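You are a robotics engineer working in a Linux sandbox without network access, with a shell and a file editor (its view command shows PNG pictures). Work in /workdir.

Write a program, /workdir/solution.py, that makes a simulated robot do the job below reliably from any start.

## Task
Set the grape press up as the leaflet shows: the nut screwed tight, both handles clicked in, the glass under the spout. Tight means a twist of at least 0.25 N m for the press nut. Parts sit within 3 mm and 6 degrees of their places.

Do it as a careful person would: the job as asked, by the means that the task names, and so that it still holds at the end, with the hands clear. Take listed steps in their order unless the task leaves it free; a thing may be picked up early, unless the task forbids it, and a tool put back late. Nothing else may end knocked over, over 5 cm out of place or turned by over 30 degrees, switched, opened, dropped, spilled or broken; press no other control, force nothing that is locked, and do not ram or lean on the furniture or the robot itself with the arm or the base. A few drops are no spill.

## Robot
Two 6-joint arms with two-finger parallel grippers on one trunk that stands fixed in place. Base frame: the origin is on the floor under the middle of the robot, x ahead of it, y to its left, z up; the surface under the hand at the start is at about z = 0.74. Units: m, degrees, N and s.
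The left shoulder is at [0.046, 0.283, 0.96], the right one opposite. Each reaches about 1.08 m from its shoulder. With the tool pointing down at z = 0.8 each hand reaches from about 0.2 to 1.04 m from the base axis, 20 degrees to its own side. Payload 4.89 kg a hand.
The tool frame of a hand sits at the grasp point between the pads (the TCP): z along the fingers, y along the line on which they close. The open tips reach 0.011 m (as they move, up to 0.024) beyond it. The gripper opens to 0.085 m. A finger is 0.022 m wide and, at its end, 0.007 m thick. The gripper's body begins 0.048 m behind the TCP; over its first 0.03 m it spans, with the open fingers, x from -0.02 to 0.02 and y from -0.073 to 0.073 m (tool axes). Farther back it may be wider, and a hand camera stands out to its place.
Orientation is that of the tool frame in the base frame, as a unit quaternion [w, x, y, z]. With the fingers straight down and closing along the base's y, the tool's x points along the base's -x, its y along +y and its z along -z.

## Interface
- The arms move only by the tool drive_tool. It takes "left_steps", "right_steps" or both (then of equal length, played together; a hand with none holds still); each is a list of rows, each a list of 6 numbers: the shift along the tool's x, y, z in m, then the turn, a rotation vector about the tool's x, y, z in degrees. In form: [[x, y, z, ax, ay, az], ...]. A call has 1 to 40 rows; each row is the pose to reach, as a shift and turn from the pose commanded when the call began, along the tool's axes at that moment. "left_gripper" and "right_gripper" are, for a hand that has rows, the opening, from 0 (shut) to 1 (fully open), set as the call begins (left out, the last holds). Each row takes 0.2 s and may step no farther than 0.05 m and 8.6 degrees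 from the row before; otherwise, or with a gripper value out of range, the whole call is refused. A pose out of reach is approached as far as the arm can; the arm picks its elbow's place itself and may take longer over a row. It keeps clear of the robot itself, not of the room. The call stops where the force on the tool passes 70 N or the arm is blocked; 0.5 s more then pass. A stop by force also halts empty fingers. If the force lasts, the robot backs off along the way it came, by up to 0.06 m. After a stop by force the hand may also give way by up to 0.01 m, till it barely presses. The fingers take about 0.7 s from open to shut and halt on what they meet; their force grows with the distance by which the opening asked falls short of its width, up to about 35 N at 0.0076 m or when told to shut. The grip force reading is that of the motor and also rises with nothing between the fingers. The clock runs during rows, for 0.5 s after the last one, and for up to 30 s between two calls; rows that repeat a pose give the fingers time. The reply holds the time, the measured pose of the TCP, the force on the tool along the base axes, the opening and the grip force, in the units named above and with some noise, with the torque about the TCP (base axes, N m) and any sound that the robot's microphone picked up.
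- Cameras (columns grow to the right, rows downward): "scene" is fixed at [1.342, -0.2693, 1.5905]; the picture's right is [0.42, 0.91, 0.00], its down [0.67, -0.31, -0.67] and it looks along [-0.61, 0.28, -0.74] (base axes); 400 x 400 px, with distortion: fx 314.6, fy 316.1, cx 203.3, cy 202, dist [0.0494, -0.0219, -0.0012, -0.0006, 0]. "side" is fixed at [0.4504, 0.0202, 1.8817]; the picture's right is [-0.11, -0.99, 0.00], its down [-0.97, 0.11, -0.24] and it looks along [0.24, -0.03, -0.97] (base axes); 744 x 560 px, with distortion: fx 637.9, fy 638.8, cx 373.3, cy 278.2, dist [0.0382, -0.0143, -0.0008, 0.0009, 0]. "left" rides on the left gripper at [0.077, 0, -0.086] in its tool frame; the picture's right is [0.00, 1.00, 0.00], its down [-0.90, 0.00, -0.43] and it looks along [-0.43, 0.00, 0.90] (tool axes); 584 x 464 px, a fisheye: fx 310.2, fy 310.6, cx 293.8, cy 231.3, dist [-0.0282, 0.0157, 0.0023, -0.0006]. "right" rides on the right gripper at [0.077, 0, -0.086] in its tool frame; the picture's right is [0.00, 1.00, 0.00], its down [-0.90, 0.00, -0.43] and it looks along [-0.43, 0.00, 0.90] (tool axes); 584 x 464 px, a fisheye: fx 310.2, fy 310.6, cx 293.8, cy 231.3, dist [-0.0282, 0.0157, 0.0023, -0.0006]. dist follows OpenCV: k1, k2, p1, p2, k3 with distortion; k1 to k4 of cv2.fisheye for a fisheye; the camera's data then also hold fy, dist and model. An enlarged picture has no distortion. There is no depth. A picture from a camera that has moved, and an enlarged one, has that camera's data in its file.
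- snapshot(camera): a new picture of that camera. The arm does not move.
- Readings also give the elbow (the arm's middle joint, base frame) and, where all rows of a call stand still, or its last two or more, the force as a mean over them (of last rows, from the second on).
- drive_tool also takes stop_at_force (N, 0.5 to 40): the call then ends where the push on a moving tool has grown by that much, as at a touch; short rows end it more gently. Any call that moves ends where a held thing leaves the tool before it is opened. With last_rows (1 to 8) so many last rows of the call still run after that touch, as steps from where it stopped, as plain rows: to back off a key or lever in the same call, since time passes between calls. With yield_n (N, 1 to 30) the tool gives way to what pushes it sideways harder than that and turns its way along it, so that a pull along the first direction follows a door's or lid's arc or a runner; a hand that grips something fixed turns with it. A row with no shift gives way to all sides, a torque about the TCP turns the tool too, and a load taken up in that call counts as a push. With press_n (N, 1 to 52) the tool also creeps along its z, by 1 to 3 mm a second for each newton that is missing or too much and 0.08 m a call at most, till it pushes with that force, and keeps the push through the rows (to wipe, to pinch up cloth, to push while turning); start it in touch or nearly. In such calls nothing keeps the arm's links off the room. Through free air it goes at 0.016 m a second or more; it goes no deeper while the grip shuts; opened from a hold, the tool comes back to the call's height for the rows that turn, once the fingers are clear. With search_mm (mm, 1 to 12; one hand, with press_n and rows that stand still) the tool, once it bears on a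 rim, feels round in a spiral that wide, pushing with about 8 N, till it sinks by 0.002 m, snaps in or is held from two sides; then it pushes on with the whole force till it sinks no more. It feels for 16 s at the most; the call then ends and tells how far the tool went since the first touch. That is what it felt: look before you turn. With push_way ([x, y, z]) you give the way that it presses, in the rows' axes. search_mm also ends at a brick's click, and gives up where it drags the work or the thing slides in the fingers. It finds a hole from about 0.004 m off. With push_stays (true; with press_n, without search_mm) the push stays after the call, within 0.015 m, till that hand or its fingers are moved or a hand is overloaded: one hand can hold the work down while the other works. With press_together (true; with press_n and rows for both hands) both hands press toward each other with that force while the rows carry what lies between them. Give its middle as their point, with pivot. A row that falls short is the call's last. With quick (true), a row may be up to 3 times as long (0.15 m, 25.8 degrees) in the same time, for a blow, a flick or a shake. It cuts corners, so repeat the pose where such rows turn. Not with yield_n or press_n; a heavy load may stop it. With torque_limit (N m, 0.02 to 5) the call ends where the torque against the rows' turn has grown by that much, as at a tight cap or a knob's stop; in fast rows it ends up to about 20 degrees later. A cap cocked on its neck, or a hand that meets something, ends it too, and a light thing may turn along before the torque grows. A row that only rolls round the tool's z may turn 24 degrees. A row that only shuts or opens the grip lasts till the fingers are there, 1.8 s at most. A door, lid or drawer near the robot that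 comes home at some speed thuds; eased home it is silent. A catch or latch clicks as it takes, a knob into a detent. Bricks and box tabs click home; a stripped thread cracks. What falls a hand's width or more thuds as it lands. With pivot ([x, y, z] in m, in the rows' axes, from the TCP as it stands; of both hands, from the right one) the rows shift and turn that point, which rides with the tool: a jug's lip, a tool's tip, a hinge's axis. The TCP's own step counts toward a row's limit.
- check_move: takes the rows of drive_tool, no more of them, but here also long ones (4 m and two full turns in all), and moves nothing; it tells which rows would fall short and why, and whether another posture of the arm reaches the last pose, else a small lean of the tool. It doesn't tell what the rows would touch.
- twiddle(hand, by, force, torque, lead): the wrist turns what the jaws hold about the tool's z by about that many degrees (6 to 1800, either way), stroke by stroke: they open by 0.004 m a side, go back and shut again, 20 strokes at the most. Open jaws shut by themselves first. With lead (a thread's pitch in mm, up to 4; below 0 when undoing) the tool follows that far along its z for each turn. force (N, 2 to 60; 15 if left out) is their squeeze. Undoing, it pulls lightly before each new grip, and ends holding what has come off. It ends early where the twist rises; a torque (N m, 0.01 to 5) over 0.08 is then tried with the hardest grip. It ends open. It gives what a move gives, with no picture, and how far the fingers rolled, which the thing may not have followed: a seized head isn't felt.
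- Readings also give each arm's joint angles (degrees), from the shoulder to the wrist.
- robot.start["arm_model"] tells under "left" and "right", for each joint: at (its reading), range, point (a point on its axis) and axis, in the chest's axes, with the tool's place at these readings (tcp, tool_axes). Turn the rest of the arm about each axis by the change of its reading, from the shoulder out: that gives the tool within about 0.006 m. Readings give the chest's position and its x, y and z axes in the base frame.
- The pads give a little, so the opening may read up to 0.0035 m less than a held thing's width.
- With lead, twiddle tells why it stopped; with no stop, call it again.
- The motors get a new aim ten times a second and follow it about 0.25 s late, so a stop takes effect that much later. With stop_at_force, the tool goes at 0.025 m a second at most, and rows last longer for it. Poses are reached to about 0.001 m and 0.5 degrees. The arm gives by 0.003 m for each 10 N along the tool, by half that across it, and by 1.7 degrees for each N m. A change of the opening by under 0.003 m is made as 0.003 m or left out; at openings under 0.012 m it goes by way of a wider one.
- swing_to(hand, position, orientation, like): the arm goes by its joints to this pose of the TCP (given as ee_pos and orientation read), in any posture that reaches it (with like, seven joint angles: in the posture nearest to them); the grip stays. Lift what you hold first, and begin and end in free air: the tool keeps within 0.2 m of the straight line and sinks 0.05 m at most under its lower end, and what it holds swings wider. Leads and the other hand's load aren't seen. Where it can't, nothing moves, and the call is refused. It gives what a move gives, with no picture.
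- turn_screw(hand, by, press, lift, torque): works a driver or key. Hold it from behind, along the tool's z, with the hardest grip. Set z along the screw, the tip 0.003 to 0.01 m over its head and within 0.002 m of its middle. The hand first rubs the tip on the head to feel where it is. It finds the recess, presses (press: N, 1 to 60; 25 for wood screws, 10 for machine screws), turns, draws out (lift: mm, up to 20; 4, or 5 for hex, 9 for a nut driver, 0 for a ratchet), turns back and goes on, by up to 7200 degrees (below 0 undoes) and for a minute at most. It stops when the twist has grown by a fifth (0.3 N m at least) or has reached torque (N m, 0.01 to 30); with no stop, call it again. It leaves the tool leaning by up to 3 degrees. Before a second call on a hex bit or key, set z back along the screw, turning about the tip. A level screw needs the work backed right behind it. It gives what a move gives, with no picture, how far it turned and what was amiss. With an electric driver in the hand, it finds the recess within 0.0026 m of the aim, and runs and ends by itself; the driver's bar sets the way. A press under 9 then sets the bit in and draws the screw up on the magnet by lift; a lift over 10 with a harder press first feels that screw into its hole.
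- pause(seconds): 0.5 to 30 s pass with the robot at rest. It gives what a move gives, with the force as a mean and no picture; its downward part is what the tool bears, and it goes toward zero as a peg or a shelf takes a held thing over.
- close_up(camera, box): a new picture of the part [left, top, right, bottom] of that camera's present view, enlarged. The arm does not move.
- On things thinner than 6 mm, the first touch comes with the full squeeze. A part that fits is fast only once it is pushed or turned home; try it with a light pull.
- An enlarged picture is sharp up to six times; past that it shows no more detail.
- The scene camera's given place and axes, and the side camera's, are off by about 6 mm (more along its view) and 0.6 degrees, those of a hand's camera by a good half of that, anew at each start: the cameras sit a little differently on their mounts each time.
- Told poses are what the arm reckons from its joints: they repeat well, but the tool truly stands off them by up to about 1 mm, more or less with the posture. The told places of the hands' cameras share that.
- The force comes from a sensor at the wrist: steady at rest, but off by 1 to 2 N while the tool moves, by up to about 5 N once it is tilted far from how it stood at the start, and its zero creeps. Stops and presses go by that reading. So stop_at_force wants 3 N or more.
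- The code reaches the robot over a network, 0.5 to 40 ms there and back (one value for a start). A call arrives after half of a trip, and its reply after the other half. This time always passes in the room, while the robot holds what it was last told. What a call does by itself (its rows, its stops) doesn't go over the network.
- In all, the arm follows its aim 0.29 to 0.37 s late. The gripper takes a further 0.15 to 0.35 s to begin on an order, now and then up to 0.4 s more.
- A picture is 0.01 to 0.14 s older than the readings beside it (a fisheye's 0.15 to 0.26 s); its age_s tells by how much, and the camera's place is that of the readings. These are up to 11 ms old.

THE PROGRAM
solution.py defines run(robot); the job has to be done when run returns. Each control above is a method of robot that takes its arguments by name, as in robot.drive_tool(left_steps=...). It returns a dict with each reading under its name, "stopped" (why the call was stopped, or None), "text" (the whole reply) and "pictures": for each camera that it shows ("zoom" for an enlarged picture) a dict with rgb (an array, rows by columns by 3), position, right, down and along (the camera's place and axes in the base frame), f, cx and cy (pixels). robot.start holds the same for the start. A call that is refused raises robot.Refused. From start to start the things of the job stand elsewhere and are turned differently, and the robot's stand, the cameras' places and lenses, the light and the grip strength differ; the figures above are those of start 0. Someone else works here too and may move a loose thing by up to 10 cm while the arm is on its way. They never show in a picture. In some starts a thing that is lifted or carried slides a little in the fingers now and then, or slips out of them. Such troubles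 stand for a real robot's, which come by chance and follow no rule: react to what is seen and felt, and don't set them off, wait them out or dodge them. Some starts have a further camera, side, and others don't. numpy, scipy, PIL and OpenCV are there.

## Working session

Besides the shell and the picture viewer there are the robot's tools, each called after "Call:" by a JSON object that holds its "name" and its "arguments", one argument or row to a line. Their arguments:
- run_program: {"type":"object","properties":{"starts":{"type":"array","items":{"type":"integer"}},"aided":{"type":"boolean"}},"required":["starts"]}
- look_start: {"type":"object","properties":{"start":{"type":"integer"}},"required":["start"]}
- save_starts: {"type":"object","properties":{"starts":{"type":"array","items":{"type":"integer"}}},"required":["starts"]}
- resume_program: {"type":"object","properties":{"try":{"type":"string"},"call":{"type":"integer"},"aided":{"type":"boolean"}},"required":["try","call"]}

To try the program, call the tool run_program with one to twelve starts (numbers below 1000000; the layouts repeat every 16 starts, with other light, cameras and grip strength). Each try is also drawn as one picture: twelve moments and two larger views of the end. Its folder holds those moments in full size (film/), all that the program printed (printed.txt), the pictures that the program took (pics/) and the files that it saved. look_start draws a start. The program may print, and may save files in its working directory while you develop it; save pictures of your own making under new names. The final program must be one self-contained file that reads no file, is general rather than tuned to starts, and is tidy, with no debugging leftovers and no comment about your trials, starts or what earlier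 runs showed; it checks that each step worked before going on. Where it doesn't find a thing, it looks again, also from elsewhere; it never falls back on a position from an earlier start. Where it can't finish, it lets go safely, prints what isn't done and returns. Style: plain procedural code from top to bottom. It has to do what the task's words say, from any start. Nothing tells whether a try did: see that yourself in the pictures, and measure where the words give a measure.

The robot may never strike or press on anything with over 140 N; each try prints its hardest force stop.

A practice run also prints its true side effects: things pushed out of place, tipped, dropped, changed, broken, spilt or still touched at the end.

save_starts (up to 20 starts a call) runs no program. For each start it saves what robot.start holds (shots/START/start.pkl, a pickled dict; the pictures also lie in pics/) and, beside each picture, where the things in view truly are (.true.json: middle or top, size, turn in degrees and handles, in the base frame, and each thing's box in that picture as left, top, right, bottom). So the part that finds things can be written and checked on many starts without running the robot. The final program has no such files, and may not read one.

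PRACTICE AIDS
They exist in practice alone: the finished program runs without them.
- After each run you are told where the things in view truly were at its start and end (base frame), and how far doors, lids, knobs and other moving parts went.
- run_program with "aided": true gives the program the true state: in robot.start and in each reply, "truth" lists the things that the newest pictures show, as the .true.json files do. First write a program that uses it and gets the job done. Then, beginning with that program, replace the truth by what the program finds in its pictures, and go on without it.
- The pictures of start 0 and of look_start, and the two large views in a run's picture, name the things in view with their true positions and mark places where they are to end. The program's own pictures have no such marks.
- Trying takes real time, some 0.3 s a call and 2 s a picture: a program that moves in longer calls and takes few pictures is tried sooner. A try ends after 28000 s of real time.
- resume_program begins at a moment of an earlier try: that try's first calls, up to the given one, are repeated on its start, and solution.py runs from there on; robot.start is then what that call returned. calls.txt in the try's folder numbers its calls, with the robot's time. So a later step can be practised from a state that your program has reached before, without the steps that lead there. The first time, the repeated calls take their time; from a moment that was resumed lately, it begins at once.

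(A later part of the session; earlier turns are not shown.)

```bash
cd /workdir && cat src/40_fit* src/45_search*
```

```text
# ---------------------------------------------------------------- matching meshes with pictures

def camera_pose(picture):
    axes = np.array([picture["right"], picture["down"], picture["along"]]).T
    return frame(picture["position"], Rotation.from_matrix(axes).as_matrix())


def make_view(picture):
    """An enlarged picture with its camera and its sharp colour gradients."""
    rgb = picture["rgb"].astype(np.float32)
    sharp = cv2.GaussianBlur(rgb, (0, 0), 0.9) - cv2.GaussianBlur(rgb, (0, 0), 3.5)
    dx, dy = cv2.Sobel(sharp, cv2.CV_32F, 1, 0, scale=16), cv2.Sobel(sharp, cv2.CV_32F, 0, 1, scale=16)
    grain = float(np.percentile(np.sqrt((dx ** 2 + dy ** 2).sum(2))[::3, ::3], 35))
    return Record(size=np.array(rgb.shape[1::-1]), dx=dx.round().astype(np.int16), dy=dy.round().astype(np.int16),
                  floor=45 + 1.6 * grain, camera=camera_pose(picture), f=picture["f"],
                  centre=np.array([picture["cx"], picture["cy"]]), screens=np.zeros((0, 3, 3)))


def project(view, points):
    local = apply(inverse(view.camera), points)
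    return local[..., :2] / np.maximum(local[..., 2:], 1e-3) * view.f + view.centre


def rays(view, pixels):
    flat = (np.asarray(pixels, float) - view.centre) / view.f
    return np.concatenate([flat, np.ones(flat.shape[:-1] + (1,))], -1) @ view.camera[:3, :3].T


def on_level(view, pixels, height):
    """Where the rays through these pixels meet a level plane."""
    way, eye = rays(view, pixels), view.camera[:3, 3]
    return eye + way * (height - eye[2]) / np.minimum(way[..., 2:], -1e-3)


def in_picture(view, pixels, margin=3):
    return ((pixels > margin) & (pixels < view.size - 1 - margin)).all(-1)


def hidden(eye, points, triangles, slack=0.7 * MM):
    """Which points lie behind one of the triangles, seen from the eye."""
    triangles = triangles - eye
    a, b, c = triangles[:, 0], triangles[:, 1], triangles[:, 2]
    volume = (a * np.cross(b, c)).sum(1)
    front = volume < -1e-12
    if not front.any() or not len(points):
        return np.zeros(len(points), bool)
    way = (points - eye).astype(np.float32)
    u, v, w = (way @ (np.cross(p[front], q[front]) / volume[front, None]).T.astype(np.float32)
               for p, q in ((b, c), (c, a), (a, b)))
    limit = 1 + slack / np.linalg.norm(way, axis=1, keepdims=True)
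    return ((np.minimum(np.minimum(u, v), w) >= 0) & (u + v + w > limit)).any(1)


def edge_points(view, model, pose, count):
    """Evenly spread points on the model's visible edges, and their directions, in the model's frame."""
    eye = apply(inverse(pose), view.camera[:3, 3])
    sight = unit(eye - model.ends.mean(1))
    facing = (model.normals * sight[:, None]).sum(2) > 0
    shown = (facing[:, 0] != facing[:, 1]) | (model.crease & (facing[:, 0] | model.clear))
    ends = model.ends[shown]
    pixels = project(view, apply(pose, ends))
    framed = ((pixels.max(1) > 0) & (pixels.min(1) < view.size)).all(1)
    lengths = np.minimum(np.linalg.norm(pixels[:, 1] - pixels[:, 0], axis=1), 1000) * framed + 1e-6
    total = np.cumsum(lengths)
    count = int(min(count, total[-1] / 2.5)) + 1
    marks = (np.arange(count) + 0.5) * total[-1] / count
    which = np.searchsorted(total, marks)
    along = ends[which, 1] - ends[which, 0]
    points = ends[which, 1] - along * ((total[which] - marks) / lengths[which])[:, None]
    keep = in_picture(view, project(view, apply(pose, points)))
    if not model.clear:
        keep[keep] = ~hidden(eye, points[keep], model.triangles)
    keep[keep] = ~hidden(view.camera[:3, 3], apply(pose, points[keep]), view.screens)
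    return points[keep], unit(along[keep])


def edge_search(view, pose, points, directions, reach):
    """The picture's edges across each point: their offsets in pixels and strengths from 0 to 1."""
    pixels = project(view, apply(pose, points))
    tangent = unit(project(view, apply(pose, points + directions * 1e-4)) - pixels)
    normal = tangent[:, ::-1] * (1, -1)
    steps = np.arange(-reach - 1, reach + 2)
    line = pixels[:, None] + steps[None, :, None] * normal[:, None]
    dx = dy = 0
    for slide in (-2.2, 0, 2.2):
        at = (line + slide * tangent[:, None]).astype(np.float32)
        dx = dx + cv2.remap(view.dx, at, None, cv2.INTER_LINEAR) / np.float32(3)
        dy = dy + cv2.remap(view.dy, at, None, cv2.INTER_LINEAR) / np.float32(3)
    nx, ny = normal.T.astype(np.float32)[:, :, None, None]
    across = np.sqrt(((dx * nx + dy * ny) ** 2).sum(2))
    askew = np.sqrt(((dx * ny - dy * nx) ** 2).sum(2))
    before, middle, after = across[:, :-2], across[:, 1:-1], across[:, 2:]
    around = cv2.dilate(across, np.ones((1, 9), np.uint8))[:, 1:-1]
    peak = (middle >= before) & (middle > after) & (middle > 0.25 * around)
    offsets = steps[1:-1] + np.clip(0.5 * (before - after) / np.minimum(before + after - 2 * middle, -1e-6), -0.5, 0.5)
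    clean = np.maximum(middle - 1.5 * askew[:, 1:-1], 0)
    strength = peak * clean ** 2 / (clean ** 2 + view.floor ** 2) * np.sqrt(middle / (around + 1e-6))
    return pixels, normal, offsets, strength


def edge_pull(view, pose, points, found, blur):
    """How far, how surely and by what motion each point is drawn to the edges found near it."""
    pixels, normal, offsets, strength = found
    world = apply(pose, points)
    gap = offsets - ((project(view, world) - pixels) * normal).sum(1)[:, None]
    share = strength * np.exp(-0.5 * (gap / blur) ** 2)
    total = share.sum(1)
    local = apply(inverse(view.camera), world)
    slope = np.c_[normal, -(normal * local[:, :2]).sum(1) / local[:, 2]] * view.f / local[:, 2:]
    push = slope @ view.camera[:3, :3].T
    by_pose = np.c_[push, np.cross(world - pose[:3, 3], push)]
    by_camera = -np.c_[slope, np.cross(local, slope)]
    return (share * gap).sum(1) / (total + 1e-9), total / (total + 0.25), np.c_[by_pose, by_camera]


def blur_stages(views, pose, reach):
    """Ever smaller blurs (in pixels), beginning with one that bridges an error of reach."""
    scale = sum(view.f / np.linalg.norm(view.camera[:3, 3] - pose[:3, 3]) for view in views) / max(len(views), 1)
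    first = max(reach * scale * 0.6, 1.5)
    return np.geomspace(first, 1.0, int(np.ceil(np.log(first) / np.log(1.9))) + 1)


def fit_pose(views, model, start, reach, spread=(20, 20, 20, 30, 30, 30), count=260, calibrate=False):
    """The pose near start at which the model's edges lie on those of the views.

    spread tells how far start may be off along and about the frame's axes, in mm and degrees.
    With calibrate, the views' camera is moved on its mount as well.
    """
    spread = np.r_[spread, (8, 8, 8, 1, 1, 1) if calibrate else np.full(6, 1e-4)]
    stiffness = 1 / (spread * np.tile([MM] * 3 + [np.radians(1)] * 3, 2)) ** 2
    pose = start
    for blur in blur_stages(views, start, reach):
        seen = []
        for view in views:
            points, directions = edge_points(view, model, pose, count)
            if len(points) > 5:
                seen.append((view, points, edge_search(view, pose, points, directions, int(2.5 * blur) + 3)))
        for _ in range(6):
            matrix, side = np.diag(stiffness), -stiffness * np.r_[difference(pose, start), np.zeros(6)]
            for view, points, found in seen:
                gap, weight, slopes = edge_pull(view, pose, points, found, blur)
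                weighted = slopes.T * weight * 40 / (260 * blur ** 2)
                matrix, side = matrix + weighted @ slopes, side + weighted @ gap
            step = 1.3 * np.linalg.solve(matrix, side)
            pose = nudged(pose, step[:6])
            for view in views if calibrate else ():
                view.camera = view.camera @ nudged(np.eye(4), step[6:])
    return pose


def edge_marks(views, model, pose, count, slack):
    """For points on the model's visible edges: how well the views bear them out (0 to 1), and their directions."""
    marks, lines = np.zeros(0), np.zeros((0, 3))
    for view in views:
        points, directions = edge_points(view, model, pose, count)
        if len(points) > 5:
            _, _, offsets, strength = edge_search(view, pose, points, directions, 5)
            marks = np.r_[marks, (strength * np.exp(-0.5 * (offsets / slack) ** 2)).max(1)]
            lines = np.r_[lines, directions]
    return marks, lines


def evidence(views, model, pose):
    """The length of the edges that the views bear out, less some for those that they don't."""
    return (edge_marks(views, model, pose, 3000, 1.6)[0] - 0.3).sum()


def support(views, model, pose, count=300, slack=1.3):
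    """The share of the model's visible edges that the views bear out, for the direction in which it is least."""
    marks, lines = edge_marks(views, model, pose, count, slack)
    across = np.eye(3) - lines[:, :, None] * lines[:, None]
    borne = np.tensordot(marks, across, 1) + 3 * np.eye(3) * marks.sum() / (len(marks) + 1)
    weakest = np.linalg.eigvals(np.linalg.solve(across.sum(0) + 3 * np.eye(3), borne)).real.min()
    return float(weakest * min(len(marks) / 60, 1))
# ---------------------------------------------------------------- searching pictures for things

BINS = 8
LEVEL = 0.005


def thin_edges(view, mask):
    """The pixels on a picture's edges, the edges' directions there and their strengths from 0 to 1."""
    dx, dy = view.dx.astype(np.float32), view.dy.astype(np.float32)
    xx, xy, yy = (cv2.GaussianBlur((a * b).sum(2), (0, 0), 1.0) for a, b in ((dx, dx), (dx, dy), (dy, dy)))
    size = np.hypot(xx - yy, 2 * xy) ** 0.5
    angle = 0.5 * np.arctan2(2 * xy, xx - yy)
    normal = np.dstack([np.cos(angle), np.sin(angle)])
    pixels = np.indices(size.shape, np.float32)[::-1].transpose(1, 2, 0)
    beside = np.maximum(*(cv2.remap(size, pixels + side * normal, None, cv2.INTER_LINEAR) for side in BOTH))
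    around = cv2.dilate(size, np.ones((9, 9), np.uint8))
    keep = (mask > 0) & (size >= beside) & (size > 0.6 * view.floor) & (size > 0.3 * around)
    return pixels[keep], normal[keep][:, ::-1] * (1, -1), size[keep] ** 2 / (size[keep] ** 2 + (1.5 * view.floor) ** 2)


def on_long_line(pixels, tangents, length):
    """Which of these edge pixels line up with more than so many others."""
    long = np.zeros(len(pixels), bool)
    for angle in np.radians(np.arange(0, 180, 0.4)):
        normal = np.array([np.cos(angle), np.sin(angle)])
        along = np.flatnonzero(np.abs(tangents @ normal) < 0.15)
        lane = (pixels[along] @ normal + 1000).astype(int)
        counts = np.convolve(np.bincount(lane, minlength=1), (1, 1, 1), "same")
        long[along[counts[lane] > length]] = True
    return long


def open_ground(view, covers):
    """A mask of the pixels that neither the fingers nor these sets of triangles cover."""
    mask = np.zeros(view.size[::-1], np.uint8)
    mask[4:-4, 4:-4] = 1
    for triangles in [view.screens, *covers]:
        ahead = (apply(inverse(view.camera), triangles)[..., 2] > 0.02).all(1)
        for corners in project(view, triangles[ahead]).astype(np.int32):
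            cv2.fillConvexPoly(mask, corners, 0)
    return cv2.erode(mask, np.ones((7, 7), np.uint8))


def level_edges(view, mask, floor, longest):
    """A view's edge pixels with their strengths and the bins of their directions, taken as level.
    Straight edges over the longest length hardly count."""
    pixels, tangents, strength = thin_edges(view, mask)
    if longest:
        strength[on_long_line(pixels, tangents, longest * view.f / (view.camera[2, 3] - floor))] *= 0.3
    way = on_level(view, pixels + tangents, floor) - on_level(view, pixels, floor)
    return pixels, strength, np.arctan2(way[:, 1], way[:, 0]) * BINS / np.pi


def edge_volume(views, low, high, cell, covers=(), longest=None):
    """How well the views agree on a level edge, by height, direction and place within a box."""
    shape = np.ceil((high - low)[:2] / cell).astype(int)
    heights = np.arange(low[2], high[2] + LEVEL, LEVEL)
    places = np.indices(shape).transpose(1, 2, 0) * cell + low[:2]
    masks = [open_ground(view, covers) for view in views]
    edges = [level_edges(view, mask, low[2], longest) for view, mask in zip(views, masks)]
    volume = Record(marks=np.zeros((len(heights), BINS, *shape), np.uint16), low=low, cell=cell)
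    for level, height in enumerate(heights):
        total, seen = np.zeros((BINS, *shape), np.float32), np.zeros(shape, np.float32)
        for view, mask, (pixels, strength, bins) in zip(views, masks, edges):
            cells = np.round((on_level(view, pixels, height) - low)[:, :2] / cell).astype(int)
            inside = ((cells >= 0) & (cells < shape)).all(1)
            marks = np.zeros((BINS, *shape), np.float32)
            for near in (np.floor(bins), np.floor(bins) + 1):
                share = strength * np.minimum(1.4 * (1 - np.abs(bins - near)), 1)
                np.maximum.at(marks, (near[inside].astype(int) % BINS, *cells[inside].T), share[inside].astype(np.float32))
            marks = np.array([np.minimum(2.2 * cv2.GaussianBlur(mark, (0, 0), 1.0), 1) for mark in marks])
            total += np.maximum(marks - 0.5 * np.roll(marks, BINS // 2, 0), 0)
            at = project(view, np.dstack([places, np.full(shape, height)])).astype(np.float32)
            seen += cv2.remap(mask, at, None, cv2.INTER_NEAREST)
        volume.marks[level] = 200 * total / (seen + 0.4)
    return volume


def top_outline(model, axes, count):
    """Points and directions on the edges that the model, turned so, shows from above: so many that run
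    lengthwise, then as many that run crosswise."""
    above = Record(camera=frame((0, 0, 3), turn((180, 0, 0))), f=8000, centre=np.array([1000, 1000]),
                   size=np.array([2000, 2000]), screens=np.zeros((0, 3, 3)))
    points, directions = edge_points(above, model, frame(axes=axes), 2000)
    runs = np.abs(directions @ axes.T)
    lengthwise = runs[:, :2].argmax(1) == np.ptp(model.corners @ axes[:2].T, axis=0).argmax()
    groups = [np.flatnonzero(group & (runs[:, 2] < 0.7)) for group in (lengthwise, ~lengthwise)]
    groups = [group if len(group) else np.arange(len(points)) for group in groups]
    chosen = np.concatenate([group[np.linspace(0, len(group) - 1, count).astype(int)] for group in groups])
    return points[chosen], directions[chosen]


def footprint(volume, model, pose, scale):
    """The outline in the volume's cells of the model at this pose, scaled about its middle."""
    corners = apply(pose, model.middle + scale * (model.corners - model.middle))
    return cv2.convexHull(np.round((corners - volume.low)[:, 1::-1] / volume.cell).astype(np.int32))


def best_matches(volume, kind, rest, floors, count):
    """The poses of a kind, lying in this rest at one of the floors' heights or leaning, that match the volume best."""
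    levels, _, rows, columns = volume.marks.shape
    border = int(2 * kind.model.radius / volume.cell) + 2
    marks = np.pad(volume.marks, ((0, 0), (0, 0), (border, border + 1), (border, 0))).reshape(levels, BINS, -1)
    width = columns + border
    best, winner, poses = np.zeros(rows * width, np.uint16), np.zeros(rows * width, np.uint16), []
    lying, yaws = turn((*rest[:2], 0)), np.arange(*rest[2:], np.degrees(1.7 * volume.cell / kind.model.radius))
    leans = [(np.eye(3), floor) for floor in floors]
    leans += [(turn((0, 0, way)) @ turn((lean, 0, 0)) @ turn((0, 0, -way)), min(floors))
              for lean in kind.leans for way in range(0, 360, 45) if rest in kind.rests]
    points, directions = top_outline(kind.model, lying, 32)
    for yaw, (lean, floor) in product(yaws, leans):
        axes = turn((0, 0, yaw)) @ lean @ lying
        pose = frame(-axes @ kind.model.middle * (1, 1, 0) + (floor - (kind.model.corners @ axes[2]).min()) * UP, axes)
        at, way = apply(pose, points), directions @ axes.T
        offsets = (np.round(at[:, :2] / volume.cell).astype(int) + border) @ (width, 1)
        heights = np.round((at[:, 2] - volume.low[2]) / LEVEL).astype(int)
        bins = np.round(np.arctan2(way[:, 1], way[:, 0]) * BINS / np.pi).astype(int) % BINS
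        sums = np.zeros((2, rows * width), np.uint16)
        for k in np.flatnonzero((heights >= 0) & (heights < levels)):
            sums[k // 32] += marks[heights[k], bins[k], offsets[k]:offsets[k] + rows * width]
        score = sums[0] + np.minimum(*sums)
        winner[score > best] = len(poses)
        np.maximum(best, score, out=best)
        poses.append(pose)
    best, winner = best.reshape(rows, width)[:, :columns].copy(), winner.reshape(rows, width)
    matches = []
    for _ in range(count):
        row, column = np.unravel_index(best.argmax(), best.shape)
        matches.append(shift(*(volume.low[:2] + volume.cell * np.array([row, column]))) @ poses[winner[row, column]])
        cv2.fillConvexPoly(best, footprint(volume, kind.model, matches[-1], 0.6 if kind.model.radius < 0.1 else 0.1), 0)
        cv2.circle(best, (int(column), int(row)), 4, 0, -1)
    return matches


def erase(volume, thing):
    """Take a thing's own edges out of the volume."""
    volume.marks *= cv2.fillConvexPoly(np.ones(volume.marks.shape[2:], np.uint8), footprint(volume, thing.model, thing.pose, 1), 0)


def views_of(views, model, pose):
    return [view for view in views if in_picture(view, project(view, apply(pose, model.middle)), -20).any()
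            or model.radius > 0.1]


def best_fit(views, kind, start, reach, twins=()):
    """The thing of this kind near start, tried also after the twins' turns."""
    spread = (5, 5, 5, 10, 10, 10) if kind.leans else (9, 9, 1, 0.2, 0.2, 5)
    views = views_of(views, kind.model, start)
    poses = [fit_pose(views, kind.model, start @ twin, reach, spread) for twin in [np.eye(4), *twins]]
    pose = max(poses, key=lambda pose: evidence(views, kind.model, pose)) if twins else poses[0]
    return Record(kind=kind, model=kind.model, pose=pose, support=support(views, kind.model, pose))


def pick_out(views, volume, kind, floors, count, others, trust=lambda thing: 1, tumbled=False):
    """Up to count things of a kind that the views bear out and that don't run into the others.
    Less is made of a part that no two views show whole, and of one that isn't fully trusted."""
    fits = [best_fit(views, kind, match, 2 * volume.cell) for rest in [*kind.rests, *kind.tumbles * tumbled]
            for match in best_matches(volume, kind, rest, floors, 8 + 4 * count if rest in kind.rests else 2)]
    fits = [best_fit(views, kind, fit.pose, 2 * volume.cell, kind.twins) if kind.twins else fit
            for fit in fits if fit.support > 0.6 * kind.least]
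    for fit in fits:
        corners = apply(fit.pose, kind.model.corners)
        whole = sum(in_picture(view, project(view, corners)).all() for view in views)
        fit.support *= trust(fit) * ((0.6, 0.85, 1)[min(whole, 2)] if kind.grips else 1)
    found = []
    for thing in sorted(fits, key=lambda thing: -thing.support):
        if len(found) < count and thing.support > kind.least and not any(
                overlap(thing, other) for other in [*others, *found]):
            found.append(thing)
    return found


def overlap(thing, other):
    """Whether a good share of the thing lies within the other's box."""
    local = apply(inverse(other.pose) @ thing.pose, thing.model.skin)
    inside = np.min([depth_outside(bulk, apply(inverse(bulk.pose), local)) for bulk in other.model.bulks], 0)
    return (inside < (2 * MM if other.model is thing.model else -2 * MM)).mean() > 0.2
```

```bash
cd /workdir && cat src/50_arm*
```

```text
# ---------------------------------------------------------------- the arms

FULLY_OPEN = 0.085
LINK_RADIUS = 0.065


def make_arm(job, name):
    """An arm with its lengths, taken from the robot's own model of it."""
    start = job.robot.start
    model, picture = start["arm_model"][name], start["pictures"][name]
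    chest = frame(start["chest position"], np.array(start["chest axes"]).T)
    base, shoulder, _, elbow, housing, knuckle, flange = apply(chest, model["point"])
    across, tcp = chest[:3, :3] @ model["axis"][1], apply(chest, model["tcp"])
    way = unit(tcp - flange)
    wrist = tcp + way * ((knuckle - tcp) @ way)
    return Record(job=job, name=name, side=np.sign(base[1]), base=base, offset=(wrist - base) @ across,
                  crank=(shoulder - base) @ across,
                  upper=np.linalg.norm(np.cross(elbow - shoulder, across)),
                  fore=np.linalg.norm(np.cross(housing - elbow, across)),
                  link=np.linalg.norm(wrist - knuckle), length=np.linalg.norm(tcp - wrist),
                  lens=(picture["f"], np.array([picture["cx"], picture["cy"]]), np.array(picture["rgb"].shape[1::-1])),
                  mount=inverse(tool_pose(start, name)) @ camera_pose(picture), correction=np.eye(4),
                  aim=tool_pose(start, name), opening=FULLY_OPEN, held=None, grip=None, grasp=None)


def tool_pose(reply, name):
    w, x, y, z = reply[name + "_orientation"]
    return frame(reply[name + "_ee_pos"], Rotation.from_quat([x, y, z, w]).as_matrix())


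def reading(arm, what):
    return np.array(arm.job.reply[f"{arm.name}_{what}"])


def other_arm(arm):
    return next(other for other in arm.job.arms if other is not arm)


def wrist_frame(arm, place, way):
    """The wrist's place, the directions along and across the arm, and that of the wrist's middle link."""
    wrist = place - arm.length * way
    out = wrist - arm.base
    azimuth = np.arctan2(out[1], out[0]) - np.arcsin(np.clip(arm.offset / np.hypot(out[0], out[1]), -1, 1))
    ahead, across = np.array([np.cos(azimuth), np.sin(azimuth), 0]), np.array([-np.sin(azimuth), np.cos(azimuth), 0])
    return wrist, ahead, across, unit(np.cross(way, across))


def rolled(arm, place, way, roll):
    """The tool's pose for a place, a direction of the fingers and an angle of the last joint."""
    back = -turn(way * roll) @ wrist_frame(arm, place, way)[3]
    return frame(place, np.array([back, np.cross(way, back), way]).T)


def posture(arm, pose):
    """The last joint's angle, points along the links, and how easy the pose is (below 0: out of reach)."""
    way = pose[:3, 2]
    wrist, ahead, across, link = wrist_frame(arm, pose[:3, 3], way)
    knuckle = wrist - arm.link * link
    housing = knuckle - arm.offset * across
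    span = np.linalg.norm(housing - arm.base)
    line = (housing - arm.base) / span
    part = min((span ** 2 + arm.upper ** 2 - arm.fore ** 2) / (2 * span), arm.upper)
    elbow = arm.base + part * line + np.sqrt(arm.upper ** 2 - part ** 2) * np.cross(line, across)
    roll = float(np.degrees(np.arctan2(pose[:3, 1] @ link, -pose[:3, 0] @ link)))
    ease = min((arm.upper + arm.fore - 0.012 - span) / 0.06, (170 - abs(roll)) / 20,
               (65 - abs(angle_between(way, across) - 90)) / 25, (wrist[0] - 0.27) / 0.06, (span - 0.2) / 0.06, 1)
    chain = np.array([arm.base + arm.crank * across, elbow + arm.crank * across, elbow, housing, knuckle, wrist,
                      wrist + 0.06 * way])
    return Record(roll=roll, ease=ease, links=np.linspace(chain[:-1], chain[1:], 6).reshape(-1, 3))


def hand_at(opening):
    return gripper(round(min(opening, FULLY_OPEN) / MM))


def hand_of(arm):
    return Record(model=hand_at(arm.opening), pose=arm.aim)


def obstacles(arm, *ignored):
    """All that is known to stand about, with the other hand."""
    known = [thing for thing in arm.job.things if thing.pose is not None and thing not in (arm.held, *ignored)]
    return known + [hand_of(other_arm(arm))]


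def link_room(stance, other):
    return np.linalg.norm(stance.links[:, None] - other.links, axis=2).min() - 2 * LINK_RADIUS


def stance_room(stance, pose, skin, things, limit):
    """The free room between the things and an arm with these points on its tool, up to limit."""
    limit = min(limit, clearance(stance.links, things, limit + LINK_RADIUS) - LINK_RADIUS)
    return clearance(apply(pose, skin), things, limit) if limit > 0 else limit


def room(arm, pose, skin, things, limit):
    """The free room round the arm, also toward the other one; below 0 if it can't stand so."""
    stance, other = posture(arm, pose), other_arm(arm)
    if stance.ease < 0:
        return -1.0
    return stance_room(stance, pose, skin, things, min(limit, link_room(stance, posture(other, other.aim))))


def carried_skin(arm, opening):
    """Points on the hand and on what it holds, in the tool's frame. An empty hand is to open so wide."""
    if arm.held:
        return np.concatenate([hand_at(arm.opening).skin[::3], apply(arm.grasp, arm.held.model.skin[::2])])
    return hand_at(opening).skin[::3]


def straight(start, end, step=0.04, angle=7.5):
    """Poses along the straight way from start to end."""
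    change = difference(end, start)
    count = int(max(np.linalg.norm(change[:3]) / step, np.degrees(np.linalg.norm(change[3:])) / angle)) + 1
    return [nudged(start, change * (k + 1) / count) for k in range(count)]


def sweep(arm, start, end):
    """Poses along a straight line on which the last joint turns evenly, and so stays within its range."""
    first, last = posture(arm, start).roll, posture(arm, end).roll
    lean = turn_vector(swing(start[:3, 2], end[:3, 2]))
    count = 1
    while True:
        poses = [rolled(arm, start[:3, 3] + (end - start)[:3, 3] * share, turn(lean * share) @ start[:3, 2],
                        first + (last - first) * share) for share in np.linspace(0, 1, count + 1)]
        steps = np.array([difference(b, a) for a, b in zip(poses, poses[1:])])
        excess = max(np.linalg.norm(steps[:, :3], axis=1).max() / 0.04, np.linalg.norm(steps[:, 3:], axis=1).max() / 0.135)
        if excess <= 1 or count > 150:
            return poses[1:]
        count = int(count * excess) + 1


def route(arm, goal, opening=FULLY_OPEN):
    """The lowest way to goal that stays in reach and clear of everything, or None."""
    things, skin = obstacles(arm), carried_skin(arm, opening)
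    ends = (arm.aim, goal)
    rooms = [room(arm, end, skin, things, 0.03) for end in ends]
    if rooms[1] < 0:
        return None

    def free(pose, care):
        need = care * min(0.025, *(0.7 * near - MM + 0.2 * np.linalg.norm((pose - end)[:2, 3])
                                   for near, end in zip(np.maximum(rooms, 0), ends)))
        return room(arm, pose, skin, things, need + MM) >= need

    def above(end, height, pull, plumb):
        place = end[:3, 3] + pull * unit((arm.base - end[:3, 3]) * (1, 1, 0))
        place[2] = max(place[2], height)
        return rolled(arm, place, -UP if plumb else end[:3, 2], posture(arm, end).roll)

    for care, plumb, pull in product((1, 0.4), (False, True), (0, 0.05, 0.11, 0.18)):
        for height in TABLE_HEIGHT + np.array([0, 0.13, 0.19, 0.25, 0.3, 0.35, 0.41]):
            stops = [arm.aim, above(arm.aim, height, pull, plumb), above(goal, height, pull, plumb), goal]
            legs = [sweep(arm, a, b) for a, b in zip(stops, stops[1:]) if not np.allclose(a, b, atol=1e-4)]
            poses = [pose for leg in legs for pose in leg + leg[-1:]] or [goal]
            if all(free(pose, care) for pose in poses[::-4]) and all(free(pose, care) for pose in poses):
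                return poses
    return None


def drive(arm, poses, opening=None, **options):
    """Lead the tool through the poses, in as many calls as they need; returns why it stopped, or None."""
    job = arm.job
    if opening is not None:
        options[arm.name + "_gripper"] = float(np.clip(opening / FULLY_OPEN, 0, 1))
    while poses:
        rows = []
        for pose in poses[:40]:
            step = inverse(arm.aim) @ pose
            row = np.r_[step[:3, 3], turn_vector(step[:3, :3])]
            if np.linalg.norm(row[3:]) > 170:
                break
            rows.append(row.round(6).tolist())
        job.reply = job.robot.drive_tool(**{arm.name + "_steps": rows}, **options)
        last, poses = poses[len(rows) - 1], poses[len(rows):]
        measured, stopped = tool_pose(job.reply, arm.name), job.reply["stopped"]
        error = difference(measured, last)
        astray = np.linalg.norm(error[:3]) > 2 * MM or np.linalg.norm(error[3:]) > 0.02
        arm.aim = measured if stopped or astray or "press_n" in options else nudged(last, 0.25 * error)
        arm.opening = float(np.clip(reading(arm, "grip_width"), 0, FULLY_OPEN))
        if arm.held:
            part, arm.held.pose = arm.held, measured @ arm.grasp
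            if arm.opening < 0.5 * arm.grip.width or "left the tool" in (stopped or ""):
                arm.held = None
                lose(part)
                raise RuntimeError(f"the {part.kind.name} has slipped out of the fingers")
        if stopped:
            return stopped
        if astray and poses:
            poses = straight(arm.aim, poses[0]) + poses[1:]
    return None


def glide(arm, poses, opening=None):
    """Move through free air and come to rest."""
    end = poses[-1]
    for _ in range(3):
        stopped = drive(arm, poses + [end] * 2, opening)
        if stopped:
            raise RuntimeError(f"the {arm.name} arm was stopped: {stopped}")
        if np.linalg.norm((arm.aim - end)[:3, 3]) < 1.5 * MM:
            return
        poses = straight(arm.aim, end, 0.01)
    raise RuntimeError(f"the {arm.name} arm doesn't get there")


def feel(arm, goal, force, step=0.002):
    """Move straight toward goal until something is touched; returns whether it was."""
    return drive(arm, straight(arm.aim, goal, step, 3) + [goal] * 2, stop_at_force=force) is not None


def press_down(arm, poses, force):
    """Lead the tool through the poses while it bears down with this force."""
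    drive(arm, poses, press_n=force, push_way=(-arm.aim[2, :3]).round(4).tolist())


def travel(arm, goal, opening=FULLY_OPEN):
    """Go to goal by a free way, if there is one; returns whether there was."""
    poses = route(arm, goal, opening)
    if poses:
        glide(arm, poses, None if arm.held else opening)
    return bool(poses)


def go_to(arm, goal, opening=FULLY_OPEN):
    """Go to goal, if need be by way of the arm's resting place."""
    if not (travel(arm, goal, opening) or park(arm) and travel(arm, goal, opening)):
        raise RuntimeError(f"there is no free way for the {arm.name} arm")


def park(arm):
    """Take the arm to its resting place; returns whether it is there."""
    goal = rolled(arm, np.array([0.45, 0.52 * arm.side, TABLE_HEIGHT + 0.33]), -UP, 0)
    return np.linalg.norm((goal - arm.aim)[:3, 3]) < 0.01 or travel(arm, goal)


# ---------------------------------------------------------------- the hand cameras

def look(arm, centre=None, radius=None):
    """A view enlarged on the ball round centre; without one, on all that the fingers leave free."""
    focal, middle, size = arm.lens
    pixel, half = np.array([middle[0], 0.32 * size[1]]), 0.32 * size[1]
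    if centre is not None:
        local = apply(inverse(arm.aim @ arm.mount @ arm.correction), centre)
        pixel = middle + focal * np.radians(angle_between(local, UP)) * unit(local[:2])
        half = np.clip(focal * np.arctan(radius / np.linalg.norm(local)), 50, 170)
    pixel = np.clip(pixel, half, size - 1 - half)
    box = [int(round(edge)) for edge in np.r_[pixel - half, pixel + half]]
    view = make_view(arm.job.robot.close_up(camera=arm.name, box=box)["pictures"]["zoom"])
    view.arm, view.tool = arm, frame(reading(arm, "ee_pos"), view.camera[:3, :3] @ arm.mount[:3, :3].T)
    view.camera = view.tool @ arm.mount @ arm.correction
    view.screens = apply(view.tool, hand_at(arm.opening).screens)
    return view


def vantage(arm, target, distance, azimuth, slant):
    """The tool's pose from which its camera sees target along azimuth, slant degrees from the vertical."""
    axes = turn((0, 0, azimuth)) @ turn((0, 180 + 12 - slant, 0))
    sight = axes @ turn((0, -12, 0)) @ UP
    return frame(target - distance * sight - axes @ arm.mount[:3, 3], axes)
```

```bash
cd /workdir && cat src/60_find*
```

```text
# ---------------------------------------------------------------- looking at things

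def covers_of(job, thing):
    """The triangles of all that may hide some of this thing."""
    near = [other for other in job.things if other is not thing and other.pose is not None
            and other.model not in (TABLE, BOARD) and not other.model.clear
            and np.linalg.norm(centre_of(other) - centre_of(thing)) < other.model.radius + thing.model.radius + 0.12]
    near += [hand_of(arm) for arm in job.arms if arm.held is thing]
    return np.concatenate([np.zeros((0, 3, 3))] + [apply(other.pose, other.model.triangles) for other in near])


def screened(job, views, thing):
    covers = covers_of(job, thing)
    return [changed(view, screens=np.concatenate([view.screens, covers])) for view in views]


def vantages(arm, thing, distance, slants, count):
    """Free poses with a good sight of the thing that differ as much as they can, the nearest first."""
    things, skin, covers = obstacles(arm), carried_skin(arm, FULLY_OPEN), covers_of(arm.job, thing)
    marks = apply(thing.pose, thing.model.skin[::len(thing.model.skin) // 40])
    poses = [vantage(arm, centre_of(thing), distance, azimuth, slant) for azimuth in range(-180, 180, 30) for slant in slants]
    poses = [pose for pose in poses if posture(arm, pose).ease > 0.3 and room(arm, pose, skin, things, 0.03) > 0.025]
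    if not poses:
        return []
    sight = np.array([1 - hidden((pose @ arm.mount)[:3, 3], marks, covers).mean() for pose in poses])
    rolls = np.array([posture(arm, pose).roll for pose in poses])
    apart = np.array([[angle_between((a @ arm.mount)[:3, 2], (b @ arm.mount)[:3, 2]) for b in poses] for a in poses])
    apart = np.minimum(apart, 55) - np.abs(rolls) / 30
    here = posture(arm, arm.aim).roll
    chosen = [int(np.argmax(sight - np.abs(rolls - here) / 900))]
    while len(chosen) < min(count, len(poses)):
        chosen.append(int(np.argmax(apart[chosen].min(0) * sight)))
    return [poses[k] for k in sorted(chosen, key=lambda k: rolls[k], reverse=bool(here > rolls[chosen].mean()))]


def gather(arm, poses, *focus):
    """Views from those of the poses to which there is a free way."""
    return [look(arm, *focus) for pose in poses if travel(arm, pose)]


def close_views(arm, thing, slants, count, radius):
    """Views from several sides of the ball with this radius round a thing."""
    for distance in (0.2, 0.26, 0.33):
        poses = vantages(arm, thing, distance, slants, count)
        if len(poses) == count:
            break
    return gather(arm, poses, centre_of(thing), radius)


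def overview(arm, targets, distance, steepest=12):
    """Wide views of these places from high above."""
    poses = []
    for target in targets:
        choice = [vantage(arm, np.array(target), distance, 0, slant) for slant in range(steepest, steepest + 38, 5)]
        poses += [pose for pose in choice if posture(arm, pose).ease > 0.2][:1]
    return gather(arm, poses)


def refit(job, views, thing, twins=()):
    """Correct a thing's pose by close views; returns whether they show it."""
    views = screened(job, views, thing)
    found = best_fit(views, thing.kind, thing.pose, 0.005, twins)
    borne = sorted(support([view], thing.model, found.pose) for view in views)
    print("refit", thing.kind.name, show(found.pose), round(found.support, 2), np.round(borne, 2))
    if len(views) < 2 or found.support < 0.9 * thing.kind.least or borne[-2] < 0.6 * thing.kind.least:
        return False
    thing.pose = found.pose
    return True


def call_arm(job, place):
    """The arm on whose side of the press this place lies; the other one is sent out of its way."""
    arm = job.arms[0 if place[1] > job.press.pose[1, 3] else 1]
    park(other_arm(arm))
    return arm


# ---------------------------------------------------------------- the press

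def on_press(job, part):
    return inverse(job.press.pose) @ part.pose


def lies_on_press(job, part):
    place = apply(inverse(job.press.pose), centre_of(part))
    return np.linalg.norm(place[:2]) < 0.115 and place[2] > 0.07


def set_press(job, pose):
    """Note where the press is, and with it all that is mounted on it."""
    for part in job.parts:
        if part.seat:
            part.pose = pose @ on_press(job, part)
    job.press.pose = pose


def refit_press(job, views, reach, mounted=()):
    """Correct the press's pose by views of it and of these mounted parts; returns whether all views show it."""
    model = joined([Record(model=FINE_PRESS, pose=np.eye(4))]
                   + [Record(model=part.model, pose=on_press(job, part)) for part in mounted if not part.model.clear])
    views = screened(job, views, job.press)
    spread = (reach / MM, reach / MM, 0.7, 0.15, 0.15, reach / MM / 2)
    pose = fit_pose(views, model, job.press.pose, reach, spread, 1200)
    borne = [support([view], model, pose, 1200, 1.6) for view in views]
    print("press", step_text(pose, job.press.pose), np.round(borne, 2))
    if not views or min(borne) < 0.33:
        return False
    set_press(job, pose)
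    return True


def find_press(arm):
    job = arm.job
    for x, y in ((0.66, 0.03), (0.56, 0.12), (0.76, 0.12), (0.66, -0.1)):
        views = overview(arm, [(x, y * arm.side, TABLE_HEIGHT + 0.1)], 0.42)
        volume = edge_volume(views, np.array([0.3, -0.4, TABLE_HEIGHT]), np.array([1.0, 0.4, TABLE_HEIGHT + 0.15]), 0.004)
        found = pick_out(views, volume, PRESS_KIND, [TABLE_HEIGHT], 1, [])
        if found:
            print("found press", show(found[0].pose), round(found[0].support, 2))
            return set_press(job, found[0].pose)
    raise RuntimeError("the press isn't to be seen")


def sight_press(arm):
    """See from several sides where the press stands; if it has moved far, find it anew."""
    job = arm.job
    for _ in range(3):
        views = gather(arm, vantages(arm, job.press, 0.32, (12, 32, 50), 3), centre_of(job.press), 0.125)
        if refit_press(job, views, 0.002) or refit_press(job, views, 0.014):
            return
        find_press(arm)
    raise RuntimeError("the press can't be made out")


def calibrate(arm):
    """Find how the arm's camera truly sits on its mount, from views of the press."""
    job, loose = arm.job, (20, 20, 1, 0.1, 0.1, 5)
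    for _ in range(4):
        find_press(arm)
        poses = vantages(arm, job.press, 0.3, (12, 32, 55), 4) + vantages(arm, job.press, 0.23, (12, 32), 3)[::-1]
        views = gather(arm, poses, centre_of(job.press), 0.125)
        pose = job.press.pose
        for reach in (0.014, 0.008, 0.004):
            pose = fit_pose(views, PRESS, pose, reach, loose, 500, True)
            pose = fit_pose(views, FINE_PRESS, pose, 0.002, loose, 1200, True)
        borne = [support([view], FINE_PRESS, pose, 1200) for view in views]
        print("calibration", arm.name, np.round(borne, 2))
        if len(views) > 3 and min(borne) > max(0.3, 0.6 * max(borne)):
            arm.correction = inverse(views[0].tool @ arm.mount) @ views[0].camera
            return set_press(job, pose)
    raise RuntimeError(f"the {arm.name} camera can't be calibrated")


# ---------------------------------------------------------------- the things on the table

NEAR_PLACES = ((0.54, 0.2), (0.69, 0.2), (0.84, 0.2), (0.84, 0.36), (0.69, 0.36), (0.54, 0.36))
ALL_PLACES = ((0.44, 0.02), (0.44, 0.17), (0.6, 0.17), (0.76, 0.17), (0.9, 0.02), (0.9, 0.17), (0.9, 0.33), (0.76, 0.33),
              (0.76, 0.47), (0.6, 0.47), (0.6, 0.33), (0.44, 0.33), (0.44, 0.47))


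def survey(arm, places):
    """Wide views of places on the arm's side of the table, told by their x and their way out from the press."""
    middle = arm.job.press.pose[1, 3]
    return overview(arm, [(x, middle + arm.side * y, TABLE_HEIGHT) for x, y in places], 0.39)


def search_box(views):
    """The corners of the space above the table that these views show."""
    corners = np.concatenate([on_level(view, [(0, 0), (0, 1), (1, 0), (1, 1)] * view.size, TABLE_HEIGHT) for view in views])
    return (np.r_[np.maximum(corners.min(0)[:2], (0.3, -0.7)), TABLE_HEIGHT],
            np.r_[np.minimum(corners.max(0)[:2], (1.1, 0.7)), TABLE_HEIGHT + 0.07])


def busy_patterns(job):
    """The triangles of the basket and the print, whose many edges would mislead a search."""
    return [apply(thing.pose, top.triangles) for thing, top in ((job.press, PRESS_TOP), (job.leaflet, LEAFLET_TOP))
            if thing.pose is not None]


def find_leaflet(job):
    """Find the leaflet, which stands behind the work; returns the views that were taken of it."""
    views, low, high = [], np.array([0.65, -0.7, TABLE_HEIGHT]), np.array([1.25, 0.7, TABLE_HEIGHT + 0.275])
    for x, distance in ((0.97, 0.56), (0.9, 0.45)):
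        for arm in job.arms:
            targets = [(x, job.press.pose[1, 3] + arm.side * y, TABLE_HEIGHT + 0.13) for y in (0.1, 0.32)]
            views += overview(arm, targets, distance, 45)
            park(arm)
        volume = edge_volume(views, low, high, 0.006, [apply(job.press.pose, PRESS_TOP.triangles)])
        for found in pick_out(views, volume, LEAFLET_KIND, [TABLE_HEIGHT], 1, [job.press]):
            job.leaflet.pose = found.pose
            print("found leaflet", show(found.pose), round(found.support, 2))
            return views
    return []


def find_boards(job, views):
    """Find the two parts boards, which bear the stands and the holder."""
    def trust(board):
        return 1 if any(clearance(fixture.pose[None, :3, 3], [board], 0.01) < 0.008
                        for fixture in job.fixtures if fixture.pose is not None) else 0.5

    volume = edge_volume(views, *search_box(views), 0.003, busy_patterns(job))
    for board, found in zip(job.boards, pick_out(views, volume, BOARD_KIND, [TABLE_HEIGHT], 2, [job.press], trust)):
        board.pose = frame((*found.pose[:2, 3], TABLE_HEIGHT), found.pose[:3, :3])
        print("found board", show(board.pose), round(found.support, 2))


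def standing(job):
    return [thing for thing in job.things if thing.pose is not None and thing.model is not TABLE]


def find_missing(job, views, volume, kind, floors, trust, tumbled):
    """Pick out those things of a kind whose places aren't known."""
    missing = [thing for thing in job.things if thing.kind is kind and thing.pose is None]
    if missing:
        for thing, found in zip(missing, pick_out(views, volume, kind, floors, len(missing), standing(job), trust, tumbled)):
            thing.pose = found.pose
            erase(volume, thing)
            print("found" + " on the press" * (len(floors) > 2), kind.name, show(thing.pose), round(found.support, 2))


def find_parts(job, views, kinds=SEARCH_ORDER, tumbled=None):
    """Find those parts, and their holders, whose places aren't known. One kind may have tumbled any way up."""
    def trust(part):
        return 0.85 ** sum(kind is part.kind and np.linalg.norm(centre_of(part) - place) < 0.02 for kind, place in job.doubts)

    if not views:
        return
    volume = edge_volume(views, *search_box(views), 0.002, busy_patterns(job), 0.16)
    for thing in job.parts + job.fixtures:
        if thing.pose is not None and thing not in [arm.held for arm in job.arms]:
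            erase(volume, thing)
    for kind in kinds:
        floors = [TABLE_HEIGHT + BOARD_HEIGHT] + [TABLE_HEIGHT] * bool(kind.grips)
        find_missing(job, views, volume, kind, floors, trust, kind is tumbled)


def search_round(job, place, kind):
    corners = ((-0.06, -0.07), (0.06, -0.07), (0.06, 0.07), (-0.06, 0.07))
    views = overview(call_arm(job, place), [(place[0] + x, place[1] + y, TABLE_HEIGHT) for x, y in corners], 0.36)
    find_parts(job, views, tumbled=kind)


def search_table(job, kind=None):
    views = []
    for arm in job.arms:
        park(other_arm(arm))
        views += survey(arm, ALL_PLACES)
    find_parts(job, views, tumbled=kind)
    if job.grate.pose is None:
        job.grate.pose = job.holder.pose


def search_press(arm):
    """Look whether the parts that are missing lie on the press."""
    def trust(part):
        return 1 if -0.004 < clearance(apply(part.pose, part.model.skin), standing(job), 0.012) < 0.011 else 0.5

    job, place = arm.job, arm.job.press.pose[:3, 3]
    if any(part.pose is None for part in job.parts):
        views = gather(arm, vantages(arm, job.press, 0.3, (15, 30), 4), place + 0.15 * UP, 0.125)
        volume = edge_volume(views, place + (-0.12, -0.12, 0.08), place + (0.12, 0.12, 0.26), 0.002)
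        for kind in PART_KINDS:
            find_missing(job, screened(job, views, changed(job.press)), volume, kind,
                         place[2] + np.arange(0.08, 0.21, 0.005), trust, True)


def grounded(job, part, pose):
    """The pose, made to rest on the table, a board or the press's base if the part seems sunk into one."""
    ground = [thing for thing in job.things if thing.model in (TABLE, BOARD, PRESS) and thing.pose is not None]
    plumb = max((side * axis for axis in pose[:3, :3].T for side in BOTH), key=lambda axis: axis[2])
    middle = frame(apply(pose, part.model.middle))
    flat = middle @ frame(axes=swing(plumb, UP)) @ inverse(middle) @ pose if angle_between(plumb, UP) < 4 else pose
    sunk = -clearance(apply(flat, part.model.skin), ground, 0)
    lifted = raised(flat, sunk)
    return lifted if sunk > 0 and clearance(apply(lifted, part.model.skin), ground, 0) > -0.2 * MM else pose


def lose(part):
    part.last_seen, part.pose, part.seat = centre_of(part), None, None


def locate(job, kind):
    """A loose part of this kind, the arm that is to take it, and close views of it."""
    searched = False
    for _ in range(8):
        loose = [part for part in job.parts if part.kind is kind and not part.seat]
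        known = [part for part in loose if part.pose is not None]
        lost = [part for part in loose if part.pose is None and part.last_seen is not None]
        if lost:
            place, lost[0].last_seen = lost[0].last_seen, None
            search_round(job, place, kind)
        elif known:
            part = min(known, key=lambda part: (not lies_on_press(job, part),
                                                len(part.tried) + np.linalg.norm(on_press(job, part)[:2, 3])))
            arm = call_arm(job, centre_of(part))
            views = close_views(arm, part, (15, 30, 45), 2, part.model.radius + 0.02)
            if refit(job, views, part, kind.twins):
                part.pose = grounded(job, part, part.pose)
                return part, arm, views
            job.doubts.append((kind, centre_of(part)))
            lose(part)
        elif searched:
            break
        else:
            search_table(job, kind)
            search_press(call_arm(job, job.press.pose[:3, 3]))
            searched = True
    raise RuntimeError(f"no loose {kind.name} is to be seen")
```

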